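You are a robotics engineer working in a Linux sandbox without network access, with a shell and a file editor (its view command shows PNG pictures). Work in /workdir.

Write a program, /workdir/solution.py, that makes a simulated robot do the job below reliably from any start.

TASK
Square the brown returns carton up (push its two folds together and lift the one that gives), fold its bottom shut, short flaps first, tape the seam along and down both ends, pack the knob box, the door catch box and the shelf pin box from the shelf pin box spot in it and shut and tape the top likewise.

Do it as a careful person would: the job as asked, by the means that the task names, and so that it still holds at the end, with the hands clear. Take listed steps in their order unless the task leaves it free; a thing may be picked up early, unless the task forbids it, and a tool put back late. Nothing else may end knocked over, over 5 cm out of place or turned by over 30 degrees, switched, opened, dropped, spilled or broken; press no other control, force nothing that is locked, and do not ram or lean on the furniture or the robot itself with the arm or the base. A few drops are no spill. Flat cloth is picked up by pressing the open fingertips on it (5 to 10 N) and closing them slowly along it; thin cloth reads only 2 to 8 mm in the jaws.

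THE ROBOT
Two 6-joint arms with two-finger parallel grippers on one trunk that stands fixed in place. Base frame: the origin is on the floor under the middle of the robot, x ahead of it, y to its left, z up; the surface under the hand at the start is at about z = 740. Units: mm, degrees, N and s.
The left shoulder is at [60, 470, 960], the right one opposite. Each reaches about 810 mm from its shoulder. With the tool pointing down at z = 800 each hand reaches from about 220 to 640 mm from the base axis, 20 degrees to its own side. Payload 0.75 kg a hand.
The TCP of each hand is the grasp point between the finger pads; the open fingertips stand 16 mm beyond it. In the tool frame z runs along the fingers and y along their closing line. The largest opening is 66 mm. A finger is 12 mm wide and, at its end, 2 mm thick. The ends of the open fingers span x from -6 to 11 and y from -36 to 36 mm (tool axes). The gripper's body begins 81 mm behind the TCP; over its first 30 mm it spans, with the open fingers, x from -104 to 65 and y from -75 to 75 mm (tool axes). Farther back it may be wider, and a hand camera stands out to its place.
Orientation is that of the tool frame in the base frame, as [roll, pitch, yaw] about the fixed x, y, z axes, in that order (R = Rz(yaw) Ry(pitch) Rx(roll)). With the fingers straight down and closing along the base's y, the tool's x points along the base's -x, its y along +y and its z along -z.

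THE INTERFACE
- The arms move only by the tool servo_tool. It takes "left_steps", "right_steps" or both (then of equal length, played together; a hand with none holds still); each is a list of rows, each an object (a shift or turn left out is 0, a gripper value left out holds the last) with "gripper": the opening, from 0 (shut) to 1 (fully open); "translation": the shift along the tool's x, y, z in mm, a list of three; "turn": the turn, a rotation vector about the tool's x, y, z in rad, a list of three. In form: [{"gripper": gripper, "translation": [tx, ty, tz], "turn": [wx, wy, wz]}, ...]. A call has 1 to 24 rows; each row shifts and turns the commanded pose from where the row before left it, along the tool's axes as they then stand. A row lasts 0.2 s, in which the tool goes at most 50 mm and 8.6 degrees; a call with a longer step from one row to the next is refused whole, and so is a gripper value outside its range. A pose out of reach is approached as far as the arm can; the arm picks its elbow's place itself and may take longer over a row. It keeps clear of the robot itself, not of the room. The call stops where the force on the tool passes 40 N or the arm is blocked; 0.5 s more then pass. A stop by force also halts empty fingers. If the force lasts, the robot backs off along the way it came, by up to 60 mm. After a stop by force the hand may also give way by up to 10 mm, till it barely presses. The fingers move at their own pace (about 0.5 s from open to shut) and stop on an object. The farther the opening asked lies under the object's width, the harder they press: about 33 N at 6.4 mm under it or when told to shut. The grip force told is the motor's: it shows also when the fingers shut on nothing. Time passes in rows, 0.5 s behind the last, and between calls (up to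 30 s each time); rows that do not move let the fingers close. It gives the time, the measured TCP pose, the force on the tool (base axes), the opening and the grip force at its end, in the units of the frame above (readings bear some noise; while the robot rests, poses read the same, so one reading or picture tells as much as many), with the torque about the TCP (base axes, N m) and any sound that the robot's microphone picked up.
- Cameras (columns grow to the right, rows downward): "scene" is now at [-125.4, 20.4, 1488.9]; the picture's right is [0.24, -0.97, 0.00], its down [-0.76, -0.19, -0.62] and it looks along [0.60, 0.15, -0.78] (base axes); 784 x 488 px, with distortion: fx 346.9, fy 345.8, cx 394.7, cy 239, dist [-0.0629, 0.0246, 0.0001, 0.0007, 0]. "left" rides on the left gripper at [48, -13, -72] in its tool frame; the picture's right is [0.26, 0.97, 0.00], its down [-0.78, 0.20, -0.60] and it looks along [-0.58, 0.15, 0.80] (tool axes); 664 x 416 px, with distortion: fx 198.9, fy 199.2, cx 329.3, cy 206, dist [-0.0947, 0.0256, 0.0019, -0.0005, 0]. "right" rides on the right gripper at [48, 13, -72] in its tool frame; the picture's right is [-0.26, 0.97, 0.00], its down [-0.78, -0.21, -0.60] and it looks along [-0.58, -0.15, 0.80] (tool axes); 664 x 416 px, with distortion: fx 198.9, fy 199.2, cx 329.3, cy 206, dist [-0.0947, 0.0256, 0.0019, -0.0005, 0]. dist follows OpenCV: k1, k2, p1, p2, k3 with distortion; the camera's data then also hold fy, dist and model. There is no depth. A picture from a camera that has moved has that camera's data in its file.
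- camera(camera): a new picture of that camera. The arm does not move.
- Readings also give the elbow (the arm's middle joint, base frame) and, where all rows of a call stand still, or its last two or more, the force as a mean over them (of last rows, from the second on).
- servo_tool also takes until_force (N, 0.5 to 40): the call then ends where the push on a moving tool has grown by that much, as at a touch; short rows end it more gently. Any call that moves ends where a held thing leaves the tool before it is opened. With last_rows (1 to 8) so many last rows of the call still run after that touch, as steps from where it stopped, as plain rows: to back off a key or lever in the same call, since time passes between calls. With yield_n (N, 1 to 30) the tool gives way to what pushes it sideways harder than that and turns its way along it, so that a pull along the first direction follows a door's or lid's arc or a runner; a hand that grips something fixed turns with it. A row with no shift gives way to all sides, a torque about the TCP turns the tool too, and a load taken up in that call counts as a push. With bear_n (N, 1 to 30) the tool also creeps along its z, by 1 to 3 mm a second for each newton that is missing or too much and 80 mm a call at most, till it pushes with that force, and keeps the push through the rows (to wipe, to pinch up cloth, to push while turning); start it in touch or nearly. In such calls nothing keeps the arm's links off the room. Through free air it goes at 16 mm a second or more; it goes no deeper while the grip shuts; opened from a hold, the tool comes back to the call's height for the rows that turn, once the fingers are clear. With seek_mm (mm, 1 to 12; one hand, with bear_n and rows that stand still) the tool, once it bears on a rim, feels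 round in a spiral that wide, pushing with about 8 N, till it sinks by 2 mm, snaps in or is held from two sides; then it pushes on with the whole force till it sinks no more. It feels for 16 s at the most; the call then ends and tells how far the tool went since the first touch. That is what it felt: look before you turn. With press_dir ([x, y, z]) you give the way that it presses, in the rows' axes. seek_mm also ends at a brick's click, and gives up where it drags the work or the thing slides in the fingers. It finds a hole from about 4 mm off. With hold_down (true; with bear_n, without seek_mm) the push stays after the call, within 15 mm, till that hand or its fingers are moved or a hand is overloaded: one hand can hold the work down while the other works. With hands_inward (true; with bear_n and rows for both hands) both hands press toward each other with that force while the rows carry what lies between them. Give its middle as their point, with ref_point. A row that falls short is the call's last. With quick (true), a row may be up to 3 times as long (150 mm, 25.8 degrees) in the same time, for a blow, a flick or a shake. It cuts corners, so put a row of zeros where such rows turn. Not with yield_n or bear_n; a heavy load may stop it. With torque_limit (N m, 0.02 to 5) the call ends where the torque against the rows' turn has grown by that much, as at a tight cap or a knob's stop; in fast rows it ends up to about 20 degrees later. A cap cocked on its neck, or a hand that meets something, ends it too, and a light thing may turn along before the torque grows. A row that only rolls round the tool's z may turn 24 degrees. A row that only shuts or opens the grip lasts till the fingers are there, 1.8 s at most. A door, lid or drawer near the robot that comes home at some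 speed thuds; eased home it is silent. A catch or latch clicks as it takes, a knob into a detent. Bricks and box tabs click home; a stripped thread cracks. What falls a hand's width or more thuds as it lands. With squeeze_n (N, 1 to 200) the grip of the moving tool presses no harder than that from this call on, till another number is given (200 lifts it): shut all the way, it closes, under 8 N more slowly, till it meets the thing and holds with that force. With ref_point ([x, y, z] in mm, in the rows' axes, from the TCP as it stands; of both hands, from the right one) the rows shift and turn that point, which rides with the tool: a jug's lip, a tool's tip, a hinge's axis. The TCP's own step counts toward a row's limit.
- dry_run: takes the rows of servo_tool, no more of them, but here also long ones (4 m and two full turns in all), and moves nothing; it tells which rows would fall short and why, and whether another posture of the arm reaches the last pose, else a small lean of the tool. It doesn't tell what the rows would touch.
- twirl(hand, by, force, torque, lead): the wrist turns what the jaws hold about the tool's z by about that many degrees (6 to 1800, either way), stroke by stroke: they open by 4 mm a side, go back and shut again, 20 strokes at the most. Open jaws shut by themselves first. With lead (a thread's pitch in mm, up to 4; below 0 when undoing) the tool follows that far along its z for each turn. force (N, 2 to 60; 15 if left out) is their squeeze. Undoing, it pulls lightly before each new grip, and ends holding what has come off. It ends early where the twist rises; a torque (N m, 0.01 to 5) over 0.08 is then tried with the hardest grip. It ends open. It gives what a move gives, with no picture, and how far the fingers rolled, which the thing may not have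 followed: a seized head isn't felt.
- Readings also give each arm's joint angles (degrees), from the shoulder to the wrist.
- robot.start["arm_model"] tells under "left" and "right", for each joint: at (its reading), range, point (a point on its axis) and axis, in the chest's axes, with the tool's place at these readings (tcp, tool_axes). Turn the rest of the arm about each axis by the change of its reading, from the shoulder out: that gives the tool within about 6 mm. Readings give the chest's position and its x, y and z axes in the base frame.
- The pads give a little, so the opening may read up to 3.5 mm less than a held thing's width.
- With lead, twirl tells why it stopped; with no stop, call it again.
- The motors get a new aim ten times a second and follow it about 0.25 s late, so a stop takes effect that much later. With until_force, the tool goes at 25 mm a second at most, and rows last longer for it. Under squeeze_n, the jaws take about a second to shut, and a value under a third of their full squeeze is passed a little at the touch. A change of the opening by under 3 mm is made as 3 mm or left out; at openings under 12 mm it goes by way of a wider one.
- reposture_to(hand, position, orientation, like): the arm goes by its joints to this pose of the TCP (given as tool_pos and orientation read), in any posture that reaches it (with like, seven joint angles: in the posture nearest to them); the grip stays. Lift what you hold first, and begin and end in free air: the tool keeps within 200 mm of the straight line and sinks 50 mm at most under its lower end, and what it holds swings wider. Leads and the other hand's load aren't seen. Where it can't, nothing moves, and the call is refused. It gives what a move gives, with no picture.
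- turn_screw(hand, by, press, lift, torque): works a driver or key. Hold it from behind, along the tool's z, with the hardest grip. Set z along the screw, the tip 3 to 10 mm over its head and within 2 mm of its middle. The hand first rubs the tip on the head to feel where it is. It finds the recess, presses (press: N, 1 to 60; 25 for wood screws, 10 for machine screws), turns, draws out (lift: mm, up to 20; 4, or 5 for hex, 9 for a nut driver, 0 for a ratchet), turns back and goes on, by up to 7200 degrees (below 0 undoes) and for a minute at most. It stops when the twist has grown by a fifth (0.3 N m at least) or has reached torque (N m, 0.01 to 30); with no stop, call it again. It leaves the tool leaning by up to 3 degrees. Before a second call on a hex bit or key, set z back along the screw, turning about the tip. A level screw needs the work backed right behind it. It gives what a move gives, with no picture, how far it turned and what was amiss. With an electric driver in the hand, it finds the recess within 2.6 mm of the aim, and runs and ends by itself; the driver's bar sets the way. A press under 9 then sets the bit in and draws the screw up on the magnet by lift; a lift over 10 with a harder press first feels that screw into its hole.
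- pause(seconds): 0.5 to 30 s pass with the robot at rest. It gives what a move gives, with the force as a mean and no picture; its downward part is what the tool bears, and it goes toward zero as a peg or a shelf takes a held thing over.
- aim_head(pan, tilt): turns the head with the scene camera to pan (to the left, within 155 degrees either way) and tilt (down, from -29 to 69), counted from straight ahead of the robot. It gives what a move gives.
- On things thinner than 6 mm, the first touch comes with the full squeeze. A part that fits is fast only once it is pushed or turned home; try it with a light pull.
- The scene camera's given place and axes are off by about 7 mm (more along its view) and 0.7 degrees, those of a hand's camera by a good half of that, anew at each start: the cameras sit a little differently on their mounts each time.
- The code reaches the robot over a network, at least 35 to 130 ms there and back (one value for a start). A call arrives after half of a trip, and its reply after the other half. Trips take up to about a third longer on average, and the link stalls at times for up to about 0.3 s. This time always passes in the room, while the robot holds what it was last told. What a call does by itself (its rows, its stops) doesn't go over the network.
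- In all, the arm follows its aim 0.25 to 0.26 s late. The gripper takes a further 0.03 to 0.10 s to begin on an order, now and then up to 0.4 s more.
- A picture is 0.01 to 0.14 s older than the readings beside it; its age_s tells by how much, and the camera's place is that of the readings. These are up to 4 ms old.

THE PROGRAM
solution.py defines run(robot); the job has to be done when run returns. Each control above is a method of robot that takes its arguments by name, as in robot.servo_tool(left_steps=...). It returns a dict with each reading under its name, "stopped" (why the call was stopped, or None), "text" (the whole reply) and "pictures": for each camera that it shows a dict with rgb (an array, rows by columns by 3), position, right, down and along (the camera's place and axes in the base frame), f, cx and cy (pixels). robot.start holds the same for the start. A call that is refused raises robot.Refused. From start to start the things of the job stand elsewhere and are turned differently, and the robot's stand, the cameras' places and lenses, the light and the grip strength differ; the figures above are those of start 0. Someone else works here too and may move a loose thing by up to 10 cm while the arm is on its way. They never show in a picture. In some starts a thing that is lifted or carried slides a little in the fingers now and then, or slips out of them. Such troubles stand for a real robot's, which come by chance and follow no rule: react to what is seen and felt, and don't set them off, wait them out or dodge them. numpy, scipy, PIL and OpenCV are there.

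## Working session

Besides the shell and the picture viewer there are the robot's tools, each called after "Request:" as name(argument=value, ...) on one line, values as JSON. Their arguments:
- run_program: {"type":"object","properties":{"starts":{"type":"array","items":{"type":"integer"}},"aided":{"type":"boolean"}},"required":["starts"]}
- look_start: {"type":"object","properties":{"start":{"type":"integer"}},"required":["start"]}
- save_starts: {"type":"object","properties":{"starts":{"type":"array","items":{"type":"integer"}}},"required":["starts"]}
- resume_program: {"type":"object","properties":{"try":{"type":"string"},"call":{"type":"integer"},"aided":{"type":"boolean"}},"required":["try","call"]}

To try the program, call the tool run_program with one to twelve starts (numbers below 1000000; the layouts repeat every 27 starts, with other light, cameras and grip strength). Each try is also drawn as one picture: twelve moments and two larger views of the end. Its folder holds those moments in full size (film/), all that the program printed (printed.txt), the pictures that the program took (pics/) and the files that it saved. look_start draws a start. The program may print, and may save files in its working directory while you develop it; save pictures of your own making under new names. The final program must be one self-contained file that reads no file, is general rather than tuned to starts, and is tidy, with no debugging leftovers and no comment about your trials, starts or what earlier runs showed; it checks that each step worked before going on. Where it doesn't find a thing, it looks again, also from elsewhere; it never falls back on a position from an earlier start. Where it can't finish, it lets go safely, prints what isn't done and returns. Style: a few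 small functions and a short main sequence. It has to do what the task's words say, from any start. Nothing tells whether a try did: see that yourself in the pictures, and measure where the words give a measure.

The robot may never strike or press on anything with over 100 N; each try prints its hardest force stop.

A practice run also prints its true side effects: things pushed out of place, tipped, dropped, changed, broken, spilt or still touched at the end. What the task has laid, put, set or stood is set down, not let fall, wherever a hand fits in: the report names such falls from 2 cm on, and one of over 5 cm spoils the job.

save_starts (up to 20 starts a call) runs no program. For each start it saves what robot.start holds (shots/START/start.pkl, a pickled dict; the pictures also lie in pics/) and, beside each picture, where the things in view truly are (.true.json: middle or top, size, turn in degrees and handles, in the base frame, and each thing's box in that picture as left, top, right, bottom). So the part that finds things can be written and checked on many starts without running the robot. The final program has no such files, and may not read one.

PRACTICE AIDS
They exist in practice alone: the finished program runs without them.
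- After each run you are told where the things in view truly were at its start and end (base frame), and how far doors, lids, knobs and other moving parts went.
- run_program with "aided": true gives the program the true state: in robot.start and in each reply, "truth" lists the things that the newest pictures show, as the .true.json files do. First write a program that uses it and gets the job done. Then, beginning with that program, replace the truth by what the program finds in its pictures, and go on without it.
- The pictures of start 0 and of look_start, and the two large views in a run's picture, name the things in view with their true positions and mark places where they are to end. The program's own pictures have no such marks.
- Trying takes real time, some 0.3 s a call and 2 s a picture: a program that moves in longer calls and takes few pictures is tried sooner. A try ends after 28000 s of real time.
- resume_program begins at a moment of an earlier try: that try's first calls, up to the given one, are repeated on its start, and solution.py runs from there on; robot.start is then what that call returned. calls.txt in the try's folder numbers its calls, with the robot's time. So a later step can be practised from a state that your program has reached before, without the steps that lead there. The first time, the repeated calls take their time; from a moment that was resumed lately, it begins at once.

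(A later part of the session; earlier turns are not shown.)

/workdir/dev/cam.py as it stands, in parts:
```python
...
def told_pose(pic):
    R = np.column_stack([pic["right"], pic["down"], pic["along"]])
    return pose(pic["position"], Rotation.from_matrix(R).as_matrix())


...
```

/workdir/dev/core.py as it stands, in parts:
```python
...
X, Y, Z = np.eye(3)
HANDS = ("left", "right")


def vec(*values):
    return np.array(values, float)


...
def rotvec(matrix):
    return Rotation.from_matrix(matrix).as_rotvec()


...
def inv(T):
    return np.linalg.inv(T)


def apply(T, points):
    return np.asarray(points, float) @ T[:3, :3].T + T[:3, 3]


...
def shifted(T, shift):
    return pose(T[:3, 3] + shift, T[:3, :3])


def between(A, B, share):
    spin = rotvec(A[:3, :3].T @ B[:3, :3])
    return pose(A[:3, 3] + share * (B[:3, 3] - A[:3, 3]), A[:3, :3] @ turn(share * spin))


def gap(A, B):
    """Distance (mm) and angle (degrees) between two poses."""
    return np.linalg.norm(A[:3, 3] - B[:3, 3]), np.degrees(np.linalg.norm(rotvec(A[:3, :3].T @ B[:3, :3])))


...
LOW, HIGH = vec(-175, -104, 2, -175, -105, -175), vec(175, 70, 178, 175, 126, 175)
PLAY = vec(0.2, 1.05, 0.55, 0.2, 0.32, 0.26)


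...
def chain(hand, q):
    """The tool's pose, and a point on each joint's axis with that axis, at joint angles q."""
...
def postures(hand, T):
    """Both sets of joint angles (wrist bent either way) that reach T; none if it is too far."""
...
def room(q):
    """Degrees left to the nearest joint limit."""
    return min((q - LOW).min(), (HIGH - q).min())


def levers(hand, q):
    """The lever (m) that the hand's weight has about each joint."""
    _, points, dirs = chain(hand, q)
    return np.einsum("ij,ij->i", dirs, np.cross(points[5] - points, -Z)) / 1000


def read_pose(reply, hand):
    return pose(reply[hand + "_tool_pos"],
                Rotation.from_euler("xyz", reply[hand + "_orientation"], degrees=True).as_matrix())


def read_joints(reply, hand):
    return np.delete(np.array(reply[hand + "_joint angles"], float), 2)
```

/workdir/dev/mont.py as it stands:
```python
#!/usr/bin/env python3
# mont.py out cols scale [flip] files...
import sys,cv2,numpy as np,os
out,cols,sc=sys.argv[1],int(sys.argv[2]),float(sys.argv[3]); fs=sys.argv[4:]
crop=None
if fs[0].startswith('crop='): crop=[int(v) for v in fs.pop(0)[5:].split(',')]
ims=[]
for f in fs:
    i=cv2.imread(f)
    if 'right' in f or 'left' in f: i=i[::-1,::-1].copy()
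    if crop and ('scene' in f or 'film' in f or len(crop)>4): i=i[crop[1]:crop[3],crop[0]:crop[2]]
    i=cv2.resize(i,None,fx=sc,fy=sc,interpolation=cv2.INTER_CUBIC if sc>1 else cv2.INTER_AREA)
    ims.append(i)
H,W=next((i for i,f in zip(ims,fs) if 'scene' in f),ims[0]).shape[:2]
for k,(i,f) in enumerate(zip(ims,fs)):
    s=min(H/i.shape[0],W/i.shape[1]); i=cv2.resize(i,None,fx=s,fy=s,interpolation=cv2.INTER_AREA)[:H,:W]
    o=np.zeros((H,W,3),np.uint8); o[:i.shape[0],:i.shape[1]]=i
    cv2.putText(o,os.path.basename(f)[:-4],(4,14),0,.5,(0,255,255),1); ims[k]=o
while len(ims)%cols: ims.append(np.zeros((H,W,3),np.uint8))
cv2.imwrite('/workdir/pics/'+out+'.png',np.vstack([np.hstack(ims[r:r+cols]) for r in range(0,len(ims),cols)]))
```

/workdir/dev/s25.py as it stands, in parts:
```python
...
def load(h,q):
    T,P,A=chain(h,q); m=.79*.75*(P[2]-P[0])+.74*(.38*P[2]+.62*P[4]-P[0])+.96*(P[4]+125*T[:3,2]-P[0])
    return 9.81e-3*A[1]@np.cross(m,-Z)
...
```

```bash
cd /workdir/runs/038_start25; ../../dev/mont.py m 3 1.2 crop=230,90,620,400 p147_s_scene.png p159_side_scene.png p162_b_scene.png p166_e_scene.png p187_put_scene.png p189_far_right.png; cut -c1-200 dev.txt | head -50
```

```text
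   T s insid[401, -79, 921] (-42.0, None)  left [311, 1, 876] 88.6  back [461, -17, 876] 91.4  red t[613, -275, 1066] (139.0, 89) [[637.0, -296.0, 1155.0]] bb=90 fb=90 lb=90 rb=91 ft=1 lt=0
#148 t253.6 off r p[ 635 -296  964] e[ 1.4 -1.5  4.1] a[-0.2 -0.8 -0.1] F[-10   0   0] g21.8 q[  3  36  97 -57 -61  91] L8.9
#149 t255.1 press r p[ 618 -276  953] e[-3.5  7.6 -2.6] a[-1.7 -1.8  1. ] F[ 16  -5 -10] g22.3 q[  6  36 101 -54 -61  86] L8.7
#150 t258.1 up r p[ 618 -269 1013] e[-5.3 15.3 -0.5] a[-2.2 -2.   2. ] F[  4  -4 -12] g22.9 q[  6  28  99 -59 -56  95] L8.5
    !! 150  {'heard': 'rip'}
#151 t261.0 edge r p[ 581 -241 1081] e[-4.3  9.8 -4.9] a[-0.5  0.1  1.6] F[10  1 -9] g22.3 q[ 11  16 104 -60 -49  78] L7.7
#152 t265.2 on r p[ 488 -162 1116] e[  3.2  -0.9 -11.9] a[-2.8 -0.8  0. ] F[14  1 -7] g22.6 q[ 28   2 115 -42 -33  28] L6.4
    !! 152  {'heard': 'rip'}
#153 t267.2 top r p[ 443 -123 1134] e[-2.6  4.3 -0.8] a[-0.4  0.4  0.5] F[ 9  4 -1] g21.8 q[ 38  -2 117 -26 -28  12] L6.0
    !! 153  {'heard': 'rip'}
#154 t267.9  l p[365 -53 948] e[-0.3 -2.4 -0.6] a[-0.2 -0.4 -0.4] F[-4  4  6] g65.0 q[ 64  31  74 -18  45  28] L9.3
#155 t269.4  l p[347 -34 997] e[ 0.1 -0.  -1.6] a[-0.   0.1 -0.2] F[  6 -12   1] g0.0 q[ 65  24  76 -17  50  27] L8.7
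#156 t272.3  l p[433  -4 989] e[1.2 0.8 1.7] a[-0.1 -0.2  0.3] F[-13  10  -3] g0.0 q[ 40  40  53  40  74 -78] L9.8
#157 t273.7  l p[434  -4 948] e[2.7 0.6 1.2] a[-0.2 -0.2  0.4] F[ 2 -2  4] g0.0 q[ 40  42  58  42  69 -83] L9.9
#158 t274.9  l p[433  -4 947] e[ 1.5 -0.   0.1] a[-0.6  0.1  0.4] F[ 6 -3 21] g0.0 q[ 40  42  59  43  69 -83] L9.9
   T side insid[399, -81, 921] (-42.0, None)  left [310, -1, 876] 88.6  back [460, -19, 876] 91.4  red t[471, -142, 1088] (-44.0, 90) [[448.0, -120.0, 1178.0]] bb=90 fb=90 lb=90 rb=91 ft=2 lt=0
#160 t279.5 a r p[ 327  -20 1129] e[-3.8  4.6  0.1] a[-0.4 -0.8  0.7] F[-2 -8  2] g21.8 q[ 66   0 116  33 -32 -53] L6.2
    !! 160  {'heard': 'rip, rip, rip'}
#161 t283.5 b r p[ 226   63 1106] e[-6.7  2.7 -0.5] a[-1.  -1.2  0.9] F[ 0 -9  2] g21.8 q[ 85  11 106  56 -45 -90] L7.3
    !! 161  {'heard': 'rip, rip'}
   T b insid[399, -81, 921] (-42.0, None)  left [310, -1, 876] 88.6  back [460, -19, 876] 91.4  red t[273, 34, 1080] (-41.0, 90) [[217.0, 83.0, 1139.0]] bb=90 fb=90 lb=90 rb=91 ft=2 lt=0
#163 t286.4 c r p[ 179  107 1054] e[-0.2  0.5 -5.5] a[ 0.   1.5 -0. ] F[  1 -10  -3] g21.8 q[  92   23   98   61  -53 -108] L8.3
#164 t288.7 d r p[ 166  124 1002] e[ 8.2 -1.6 -0.3] a[ 2.   2.6 -1.2] F[-2 -5  0] g21.8 q[  94   32   95   59  -58 -116] L8.9
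    !! 164  {'heard': 'rip'}
#165 t291.5 e r p[165 122 941] e[ 8.1 -3.6 -8.2] a[ 0.8  2.4 -1.3] F[-4  3  0] g22.0 q[  94   39   96   56  -62 -109] L9.0
    !! 165  {'heard': 'rip'}
   T e insid[399, -81, 921] (-42.0, None)  left [310, -1, 876] 88.7  back [460, -19, 876] 91.3  red t[216, 88, 942] (-44.0, 89) [[147.0, 152.0, 957.0]] bb=90 fb=90 lb=90 ft=2 lt=0
#167 t293.5 f150 r p[187 106 982] e[  9.8  -2.4 -10.2] a[-0.2  1.  -1.6] F[ -1  10 -10] g22.0 q[ 91  32 100  55 -59 -98] L8.6
#168 t295.1 f140 r p[ 204   91 1006] e[ 9.9 -1.9 -9.1] a[-0.3  1.3 -1.5] F[ 1 11 -9] g22.0 q[ 89  26 104  54 -56 -88] L8.3
#169 t296.6 f130 r p[ 219   75 1029] e[ 6.8 -1.6 -6.3] a[-0.1  1.2 -1.2] F[-1 12 -8] g22.0 q[ 87  21 107  52 -54 -78] L7.9
#170 t298.0 f120 r p[ 236   59 1049] e[ 3.4 -0.5 -1.7] a[ 0.5  1.3 -0.6] F[-3 12 -5] g22.0 q[ 84  17 110  50 -51 -67] L7.5
#171 t299.0 g r p[ 231   60 1047] e[ 0.6 -0.5 -1.6] a[ 0.3  1.3 -0.1] F[ 0 -6  0] g22.0 q[ 84  17 110  50 -51 -67] L7.5
#172 t300.1 h r p[ 216   77 1047] e[ 0.9  1.6 -1.6] a[ 0.3  0.7 -0.1] F[ -1 -10  -2] g22.0 q[ 87  19 106  53 -52 -70] L7.8
#173 t301.5 h r p[ 193   96 1049] e[-0.   0.9 -0.3] a[0.7 0.7 0.2] F[  0 -10  -2] g22.0 q[ 90  22 102  56 -53 -73] L8.1
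#174 t302.9 h r p[ 170  115 1049] e[-0.6  0.3  0.1] a[ 0.6  0.8 -0.1] F[  2 -10  -2] g22.0 q[ 93  25  96  61 -54 -78] L8.5
    !! 174  {'heard': 'snap'}
   T h insid[399, -81, 921] (-42.0, None)  left [310, -1, 876] 88.7  back [460, -19, 876] 91.3  red t[210, 91, 1013] (-43.0, 90) [[169.0, 129.0, 1090.0]] bb=90 fb=90 lb=90 rb=91 ft=2 lt=0
#176 t304.7 i r p[ 178  112 1157] e[ 0.4  4.9 -5.2] a[-0.   1.1  0.1] F[-1  2 -9] g22.0 q[  92   17   87   76  -47 -110] L8.1
#177 t305.5  l p[434  -4 948] e[ 2.3 -0.   1.2] a[-0.8  0.2  0.5] F[-10   7   0] g0.0 q[ 40  42  58  43  69 -83] L9.9
#178 t308.6  l p[ 383  295 1049] e[ 1.3 -0.5  1.5] a[ 0.1 -0.1 -0. ] F[ 9 -2  2] g65.5 q[   8    3   99   41   89 -108] L5.6
#182 t328.3 back r p[ 386 -623  997] e[ 0.5 -1.  -1.9] a[-0.4  0.7 -0.7] F[-7  8 -5] g21.8 q[-42  27  81  33 114 133] L7.5
   inhand [ 5.3 -3.8  9.2] [ 5.8 -2.7  5.4]
#183 t330.9  r p[ 385 -622  803] e[-0.9 -0.6 -0.4] a[-0.4  1.1 -0.6] F[-8  6 -1] g21.8 q[-42  46  88  29  92 118] L8.0
#184 t335.9  r p[ 376 -572  775] e[-1.5  0.7 -3.4] a[0.1 0.5 0. ] F[ 8 -3 -7] g21.8 q[-18  21 124  -2  34 153] L6.0
#185 t337.4  r p[ 376 -572  777] e[-0.8  0.3 -1.1] a[-0.1  0.   0. ] F[ 7 -3 -5] g65.8 q[-18  20 125  -2  34 153] L6.0
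#186 t339.4  r p[ 380 -572  980] e[ 2.6 -0.1  1.5] a[-0.1 -0.2  0.2] F[ 1 -1 -5] g65.8 q[-18  -2 108  -2  72 152] L5.1
   T put insid[414, -85, 921] (-44.0, None)  left [327, -2, 876] 88.7  back [477, -25, 876] 91.3  red t[425, -550, 769] (9.0, 0) [[335.0, -582.0, 769.0]] bb=90 fb=90 lb=90 lt=0
#188 t341.4 jump r p[ 560 -216  950] e[0.1 0.7 1.3] a[-0.  -0.2  0.2] F[-12  -3   1] g65.8 q[  9  39  71  60  74 124] L9.3
   T far insid[414, -85, 921] (-44.0, None)  left [327, -2, 876] 88.7  right[503, -171, 876] 88.7  back [477, -25, 876] 91.3  bb=90 fb=90 lb=90 rb=91 bt=0 ft=1 rt=0
```

View /workdir/pics/m.png

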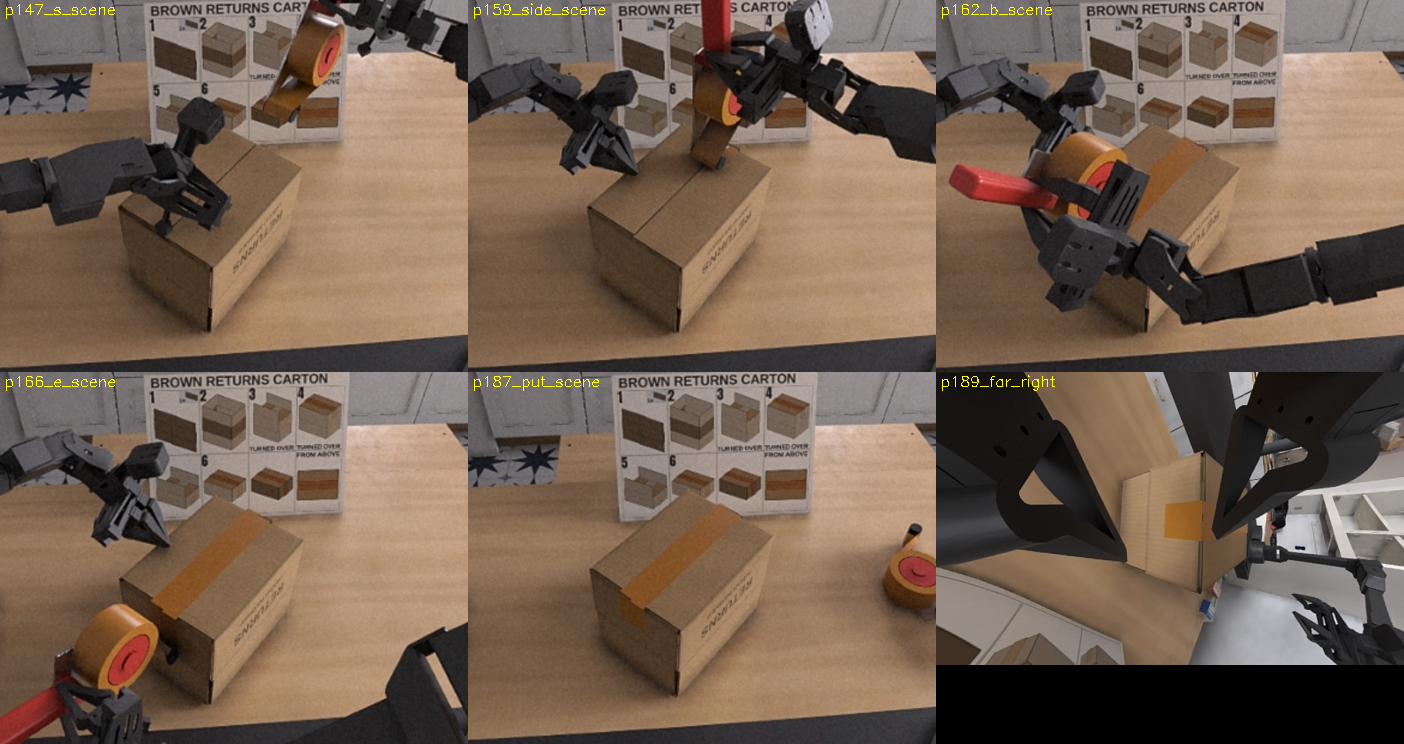

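```bash
cd /workdir; python3 - <<'E'
import json,glob,numpy as np
for s in range(27):
    T={}
    for f in glob.glob(f'shots/{s}/pics/*.true.json'):
        T.update({t['name']:t for t in json.load(open(f))['things']})
    o=f'{s:2d} '
    for n in ('knob box','door catch box','shelf pin box'):
        t=T.get(n)
        if not t: o+='   -   |'; continue
        c=np.array(t['centre'][:2]); d=c-(60,470); az=np.degrees(np.arctan2(d[1],d[0]))
        o+=f"{c[0]:.0f},{c[1]:.0f} d{np.hypot(*d):.0f} a{(t['yaw']-az+90)%180-90:.0f}|"
    t=T.get('red tape gun')
    if t:
        c=np.array(t['centre'][:2]); y=np.radians(t['yaw']); d=c+(-45*np.cos(y)+17*np.sin(y),-45*np.sin(y)-17*np.cos(y))-(60,-470); o+=f" gun {c[0]:.0f},{c[1]:.0f} y{t['yaw']:.0f} r{t['yaw']-np.degrees(np.arctan2(d[1],d[0])):.0f}"
    t=T['brown returns carton inside']; o+=f" c {t['top'][0]+45:.0f},{t['top'][1]:.0f},{t['yaw']:.0f}"
    t=T['carton leaflet']; o+=f" L{t['centre'][0]:.0f},{t['yaw']:.0f}"
    print(o)
E
```

```text
 0 285,78 d452 a-25|401,92 d509 a-18|527,109 d590 a-19| gun 428,-511 y-14 r-6 c 474,-131,-107 L779,-90
 1 323,171 d398 a-34|410,150 d474 a-53|520,120 d578 a-44| gun 420,-550 y10 r28 c 479,-126,-110 L780,-90Traceback (most recent call last):
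  File "<stdin>", line 16, in <module>
KeyError: 'carton leaflet'
```

```bash
cd /workdir; python3 - <<'E'
import json,glob,numpy as np
for s in range(27):
    T={}
    for f in glob.glob(f'shots/{s}/pics/*.true.json'):
        T.update({t['name']:t for t in json.load(open(f))['things']})
    o=f'{s:2d} '
    for n in ('knob box','door catch box','shelf pin box'):
        t=T.get(n)
        if not t: o+='   -   |'; continue
        c=np.array(t['centre'][:2]); d=c-(60,470); az=np.degrees(np.arctan2(d[1],d[0]))
        o+=f"{c[0]:.0f},{c[1]:.0f} d{np.hypot(*d):.0f} a{(t['yaw']-az+90)%180-90:.0f}|"
    t=T.get('red tape gun')
    if t:
        c=np.array(t['centre'][:2]); y=np.radians(t['yaw']); d=c+(-45*np.cos(y)+17*np.sin(y),-45*np.sin(y)-17*np.cos(y))-(60,-470); o+=f" gun {c[0]:.0f},{c[1]:.0f} y{t['yaw']:.0f} r{t['yaw']-np.degrees(np.arctan2(d[1],d[0])):.0f}"
    t=T.get('brown returns carton inside')
    if t: o+=f" c {t['top'][0]+45:.0f},{t['top'][1]:.0f},{t['yaw']:.0f}"
    t=T.get('carton leaflet')
    if t: o+=f" L{t['centre'][0]:.0f}"
    print(o)
E
```

```text
 0 285,78 d452 a-25|401,92 d509 a-18|527,109 d590 a-19| gun 428,-511 y-14 r-6 c 474,-131,-107 L779
 1 323,171 d398 a-34|410,150 d474 a-53|520,120 d578 a-44| gun 420,-550 y10 r28 c 479,-126,-110 L780
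 2 330,104 d455 a-51|437,172 d481 a-53|538,114 d596 a-64| c 491,-164,-116
 3 317,114 d439 a29|428,171 d474 a-51|537,96 d606 a-9| gun 455,-532 y-7 r5 c 417,-111,-108 L781
 4 319,132 d426 a56|468,162 d511 a-49|570,170 d592 a-51| c 460,-55,-90
 5 348,202 d393 a2|475,240 d474 a-86|593,139 d627 a-40| c 429,-20,-85
 6 309,188 d376 a-47|426,208 d450 a-35|527,229 d526 a-75| gun 437,-449 y21 r23 c 464,-75,-91
 7 343,205 d388 a31|470,241 d470 a82|570,170 d592 a-51| c 460,-55,-90
 8 339,85 d475 a64|431,99 d525 a-46|534,163 d565 a-50| c 410,-137,-73
 9 350,120 d455 a-34|450,185 d483 a-3|570,120 d619 a-47| c 460,-105,-90
10 312,173 d390 a-35|429,119 d509 a-61|548,80 d625 a-17| c 414,-115,-89
11 344,145 d432 a78|466,154 d514 a-35|571,124 d617 a-81| gun 490,-526 y24 r37 c 441,-139,-95
12 369,119 d468 a-59|542,178 d564 a-67|648,104 d693 a-52| gun 512,-497 y29 r38 c 510,-126,-91
13 349,160 d424 a30|478,165 d517 a-56|585,170 d605 a-73| c 458,-74,-79
14 293,165 d384 a-17|382,142 d460 a-58|520,120 d578 a-44| c 410,-105,-90
15 396,165 d454 a-36|519,165 d551 a-79|617,92 d673 a-23| c 463,-78,-81
16 342,197 d392 a-14|446,149 d502 a-60|570,170 d592 a-51| c 460,-55,-90
17 289,156 d389 a-38|440,129 d511 a-44|557,81 d631 a-60| gun 457,-574 y-13 r5 c 450,-86,-92 L775
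18 335,79 d478 a18|495,199 d513 a-89|598,79 d665 a-44| c 467,-110,-110
19 304,119 d427 a-79|398,150 d465 a-51|523,101 d592 a-58| gun 432,-512 y36 r49 c 378,-119,-75
20 360,167 d426 a53|468,165 d509 a-85|585,160 d610 a-61| c 491,-69,-74
21 346,160 d422 a-2|463,226 d471 a-70|575,129 d618 a-80| c 453,-47,-106
22 342,185 d401 a28|494,222 d500 a-60|575,188 d587 a-63| c 409,-67,-82
23 311,202 d367 a-2|414,234 d425 a-38|537,138 d581 a-61| c 454,-57,-94
24 299,161 d391 a-50|424,167 d474 a-69|520,120 d578 a-44| c 410,-105,-90
25 308,162 d395 a85|406,102 d505 a-35|520,120 d578 a-44| gun 420,-550 y10 r28 c 410,-105,-90 L780
26 329,249 d348 a-14|449,306 d422 a4|605,187 d614 a-49| c 427,-52,-73
```

```bash
mkdir -p /workdir/src && cd /workdir/src && cp ../dev/core.py a_core.py && cp ../dev/cam.py c_cam.py && cat > b_motion.py <<'E'


class Trouble(Exception):
    """Something did not go as planned; the step may be tried again."""


def nearest_posture(hand, T, q):
    options = [p for p in postures(hand, T) if room(p) > 1 and np.abs(p - q).max() < 100]
    if not options:
        raise Trouble(f"the {hand} hand cannot reach {T[:3, 3].round()}")
    return min(options, key=lambda p: np.abs(p - q).sum())


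def posture(hand, T, bend=0):
    """The joint angles for T with the wrist bent the usual way (0) or the other (1)."""
    options = postures(hand, T)
    return nearest_posture(hand, T, options[bend] if options else 0)


class Arm:
    """Turns wanted joint angles into servo rows, allowing for the joints' offsets, sag, play and give."""

    def __init__(self, hand, reply):
        self.hand, self.offsets = hand, np.zeros(6)
        self.restart(reply)

    def restart(self, reply):
        self.q, self.lag = read_joints(reply, self.hand) + self.offsets, np.zeros(6)
        self.steer(self.q, np.zeros(3))

    def steer(self, q, push):
        T, points, dirs = chain(self.hand, q)
        give = GIVE * np.einsum("ij,ij->i", dirs, np.cross(apply(T, (0, 0, 12)) - points, push)) / 1000
        self.lag = np.clip(self.lag + (q - self.q) / 0.25, -1, 1)
        self.aim = chain(self.hand, q - self.offsets + PLAY * self.lag - SAG * levers(self.hand, q) + give)[0]
        self.q, self.wanted, self.push = q, T, push

    def row(self, q, push):
        before = self.aim
        self.steer(q, push)
        step = inv(before) @ self.aim
        return {"translation": step[:3, 3].tolist(), "turn": rotvec(step[:3, :3]).tolist()}


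def leg(hand, q, goal, count):
    """Joint angles on the way to a goal: in a straight line to a pose, joint by joint to joint angles."""
    if np.ndim(goal) == 1:
        return list(np.linspace(q, goal, count + 1)[1:])
    start, way = chain(hand, q)[0], [q]
    for share in np.linspace(0, 1, count + 1)[1:]:
        way.append(nearest_posture(hand, between(start, goal, share), way[-1]))
    return way[1:]


def rows_needed(hand, q, goal, speed, spin):
    poses = [chain(hand, p)[0] for p in np.linspace(q, goal, 9)] if np.ndim(goal) == 1 else [chain(hand, q)[0], goal]
    steps = np.array([gap(a, b) for a, b in zip(poses, poses[1:])])
    return int(len(steps) * (steps / (0.2 * speed, 0.2 * spin)).max()) + 1


class Rig:
    """The robot, with what has been measured about its arms and cameras."""

    def __init__(self, robot):
        self.robot, self.reply, self.heard = robot, robot.start, []
        self.arms = {hand: Arm(hand, robot.start) for hand in HANDS}
        self.camera_errors = {camera: np.eye(4) for camera in CAMERAS}

    def call(self, name, **arguments):
        try:
            reply = getattr(self.robot, name)(**arguments)
        except self.robot.Refused as refusal:
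            raise Trouble(f"{name} was refused: {refusal}") from refusal
        if "left_tool_pos" in reply:
            self.reply = reply
        self.heard += str(reply.get("heard", "")).replace(",", " ").split()
        return reply

    def at(self, hand):
        return chain(hand, read_joints(self.reply, hand) + self.arms[hand].offsets)[0]

    def width(self, hand):
        return self.reply[hand + "_grip_width"]

    def look(self, camera="scene"):
        pic = dict(self.call("camera", camera=camera)["pictures"][camera], camera=camera)
        pic["told"] = told_pose(pic)
        if camera in HANDS:
            tool = read_pose(self.reply, camera)
            pic["joints"], pic["mount"] = read_joints(self.reply, camera), inv(tool) @ pic["told"]
        pic["pose"] = true_pose(pic, self.arms[camera].offsets if camera in HANDS else 0, self.camera_errors[camera])
        return pic

    def go(self, goals, speed=150, spin=30, grip=None, push=None, settle=0, **options):
        """Lead each hand through its goal or list of goals, while its push changes evenly to the one given."""
        goals = {hand: goal if isinstance(goal, list) else [goal] for hand, goal in goals.items()}
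        ways = {hand: [self.arms[hand].q] for hand in goals}
        for stage in zip(*goals.values()):
            count = max(rows_needed(hand, ways[hand][-1], goal, speed, spin) for hand, goal in zip(goals, stage))
            for hand, goal in zip(goals, stage):
                ways[hand] += leg(hand, ways[hand][-1], goal, count)
        rows = {}
        for hand, way in ways.items():
            arm = self.arms[hand]
            pushes = np.linspace(arm.push, (push or {}).get(hand, arm.push), len(way))
            rows[hand] = [arm.row(q, force) for q, force in zip(way[1:], pushes[1:])]
            rows[hand] += [arm.row(arm.q, arm.push) for _ in range(settle)]
            if grip is not None:
                rows[hand][0]["gripper"] = grip
        self.play(rows, options)

    def play(self, rows, options):
        for first in range(0, max(map(len, rows.values())), 24):
            steps = {hand + "_steps": some[first:first + 24] for hand, some in rows.items()}
            long = any(np.linalg.norm(row["translation"]) > 49 or np.linalg.norm(row["turn"]) > 0.148
                       for some in steps.values() for row in some)
            stopped = self.call("servo_tool", **steps, **options, **({"quick": True} if long else {}))["stopped"]
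            if stopped:
                raise Trouble(stopped)

    def nudge(self, shifts, **how):
        """Shift the hands from where they are wanted now, and stop pushing."""
        self.go({hand: shifted(self.arms[hand].wanted, shift) for hand, shift in shifts.items()},
                push=dict.fromkeys(shifts, np.zeros(3)), **how)

    def stay(self, *hands, **how):
        """Change the grip or the push without moving."""
        self.go({hand: self.arms[hand].q for hand in hands}, **{"settle": 2, **how})

    def anchor(self, hand):
        """Give the arm its aim outright, since servo rows only tell it by how much the aim changes."""
        arm = self.arms[hand]
        self.call("reposture_to", hand=hand, position=arm.aim[:3, 3].tolist(), like=np.insert(arm.q, 2, 0).tolist(),
                  orientation=Rotation.from_matrix(arm.aim[:3, :3]).as_euler("xyz", degrees=True).tolist())

    def come_down(self, goals, height, grip):
        """Swing the hands to this height over their goals, and lower them."""
        self.go({hand: posture(hand, raised(T, height)) for hand, T in goals.items()}, speed=215, spin=36, grip=grip)
        self.go(goals, speed=110)

    def rest(self, *hands, height=0):
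        """Lift the hands to this height and swing them out of the head camera's view."""
        self.go({hand: [raised(self.arms[hand].wanted, height), REST[hand]] for hand in hands}, speed=215, spin=36,
                push=dict.fromkeys(hands, np.zeros(3)))
E
python3 - <<'E'
import re
s=open('/workdir/src/a_core.py').read()
s=s.replace('HANDS = ("left", "right")\n','HANDS = ("left", "right")\nCAMERAS = HANDS + ("scene",)\n')
s=s.replace('''PLAY = vec(0.2, 1.05, 0.55, 0.2, 0.32, 0.26)
''','''PLAY = vec(0.2, 1.05, 0.55, 0.2, 0.32, 0.26)  # degrees by which each joint trails its aim
SAG = vec(0, 2.4, 1.8, 5, 2.5, 0)  # degrees per metre of the hand's lever
GIVE = vec(0.38, 0.28, 0.18, 0.63, 0.3, 2.5)  # degrees per N m
REST = {"left": vec(0, -22, 112, 0, 70, 0), "right": vec(-25, -22, 112, 0, 70, 0)}
''')
s=s.replace('''def between(''','''def raised(T, height):
    return shifted(T, max(height - T[2, 3], 0) * Z)


def between(''')
open('/workdir/src/a_core.py','w').write(s)
E
cd /workdir/dev; python3 - <<'E'
exec(open('/workdir/src/a_core.py').read())
np.set_printoptions(precision=1,suppress=True)
for h in HANDS: print(chain(h,REST[h])[0][:3,3],chain(h,REST[h])[1][[2,4]])
import pickle
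L=pickle.load(open('/workdir/runs/038_start25/log.pkl','rb'))
for l in L[-3:]: print(l[0],list(l[2].keys())); 
print(L[-3][2]['text'][:900])
print(L[-3][2]['right_joint angles'],L[-3][2]['right_orientation'])
P=pickle.load(open('/workdir/runs/038_start25/pics.pkl','rb')); print({k:v for k,v in P[-2].items() if k not in('truth','reply')})
E
```

```text
[ 371.1  470.  1072.8] [[   2.8  470.  1260.4]
 [ 302.8  470.  1260.4]]
[ 341.9 -601.5 1072.8] [[   8.1 -445.8 1260.4]
 [ 280.  -572.6 1260.4]]
reposture_to ['stopped', 'text', 't', 'left_tool_pos', 'left_orientation', 'left_wrist_force', 'left_ft_torque', 'left_grip_width', 'left_gripper_force', 'left_joint angles', 'left_elbow', 'right_tool_pos', 'right_orientation', 'right_wrist_force', 'right_ft_torque', 'right_grip_width', 'right_gripper_force', 'right_joint angles', 'right_elbow', 'chest position', 'chest axes', 'head pan, tilt', 'truth']
camera ['stopped', 'text', 'taken', 'truth']
camera ['stopped', 'text', 'taken', 'truth']
t: 341.4
left_tool_pos: [376.2, 297.9, 1050.5]
left_orientation: [178.2, 42.3, 68.2]
left_wrist_force: [3.0, -0.4, 0.0]
left_ft_torque: [-0.01, -0.01, 0.04]
left_grip_width: 65.5
left_gripper_force: 0.0
left_joint angles: [7.1, 1.9, 0.0, 99.6, 41.1, 89.5, -108.6]
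left_elbow: [128.8, 461.1, 1257.9]
right_tool_pos: [563.7, -219.7, 944.3]
right_orientation: [-131.9, -34.6, 29.5]
right_wrist_force: [-11.7, -2.6, 1.1]
right_ft_torque: [-0.16, -0.09, -0.09]
right_grip_width: 65.8
right_gripper_force: 0.1
right_joint angles: [9.3, 39.1, 0.0, 70.7, 59.8, 73.8, 123.8]
right_elbow: [292.0, -431.9, 1155.1]
chest position: [0.1, -0.0, 959.9]
chest axes: [[1.0, 0.0001, 0.0], [-0.0001, 1.0, 0.0], [0.0, 0.0, 1.0]]
head pan, tilt: [-5.0, 46.1]
[9.3, 39.1, 0.0, 70.7, 59.8, 73.8, 123.8] [-131.9, -34.6, 29.5]
{'position': array([ 609.7, -264.6, 1002.8]), 'right': array([ 0.5, -0.5, -0.7]), 'down': array([-0.7, -0.7,  0. ]), 'along': array([-0.5,  0.5, -0.7]), 'f': 198.9, 'cx': 329.3, 'cy': 206.0, 'fy': 199.2, 'dist': array([-0.1,  0. ,  0. , -0. ,  0. ]), 'model': 'radial', 'age_s': 0.031, 'joints': {'left': array([   7.1,    1.9,   99.6,   41.1,   89.5, -108.6]), 'right': array([  9.3,  39.1,  70.7,  59.8,  73.8, 123.8])}, 'camera': 'right', 'head': [-5.0, 46.1], 'file': 'p189_far_right.png'}
```

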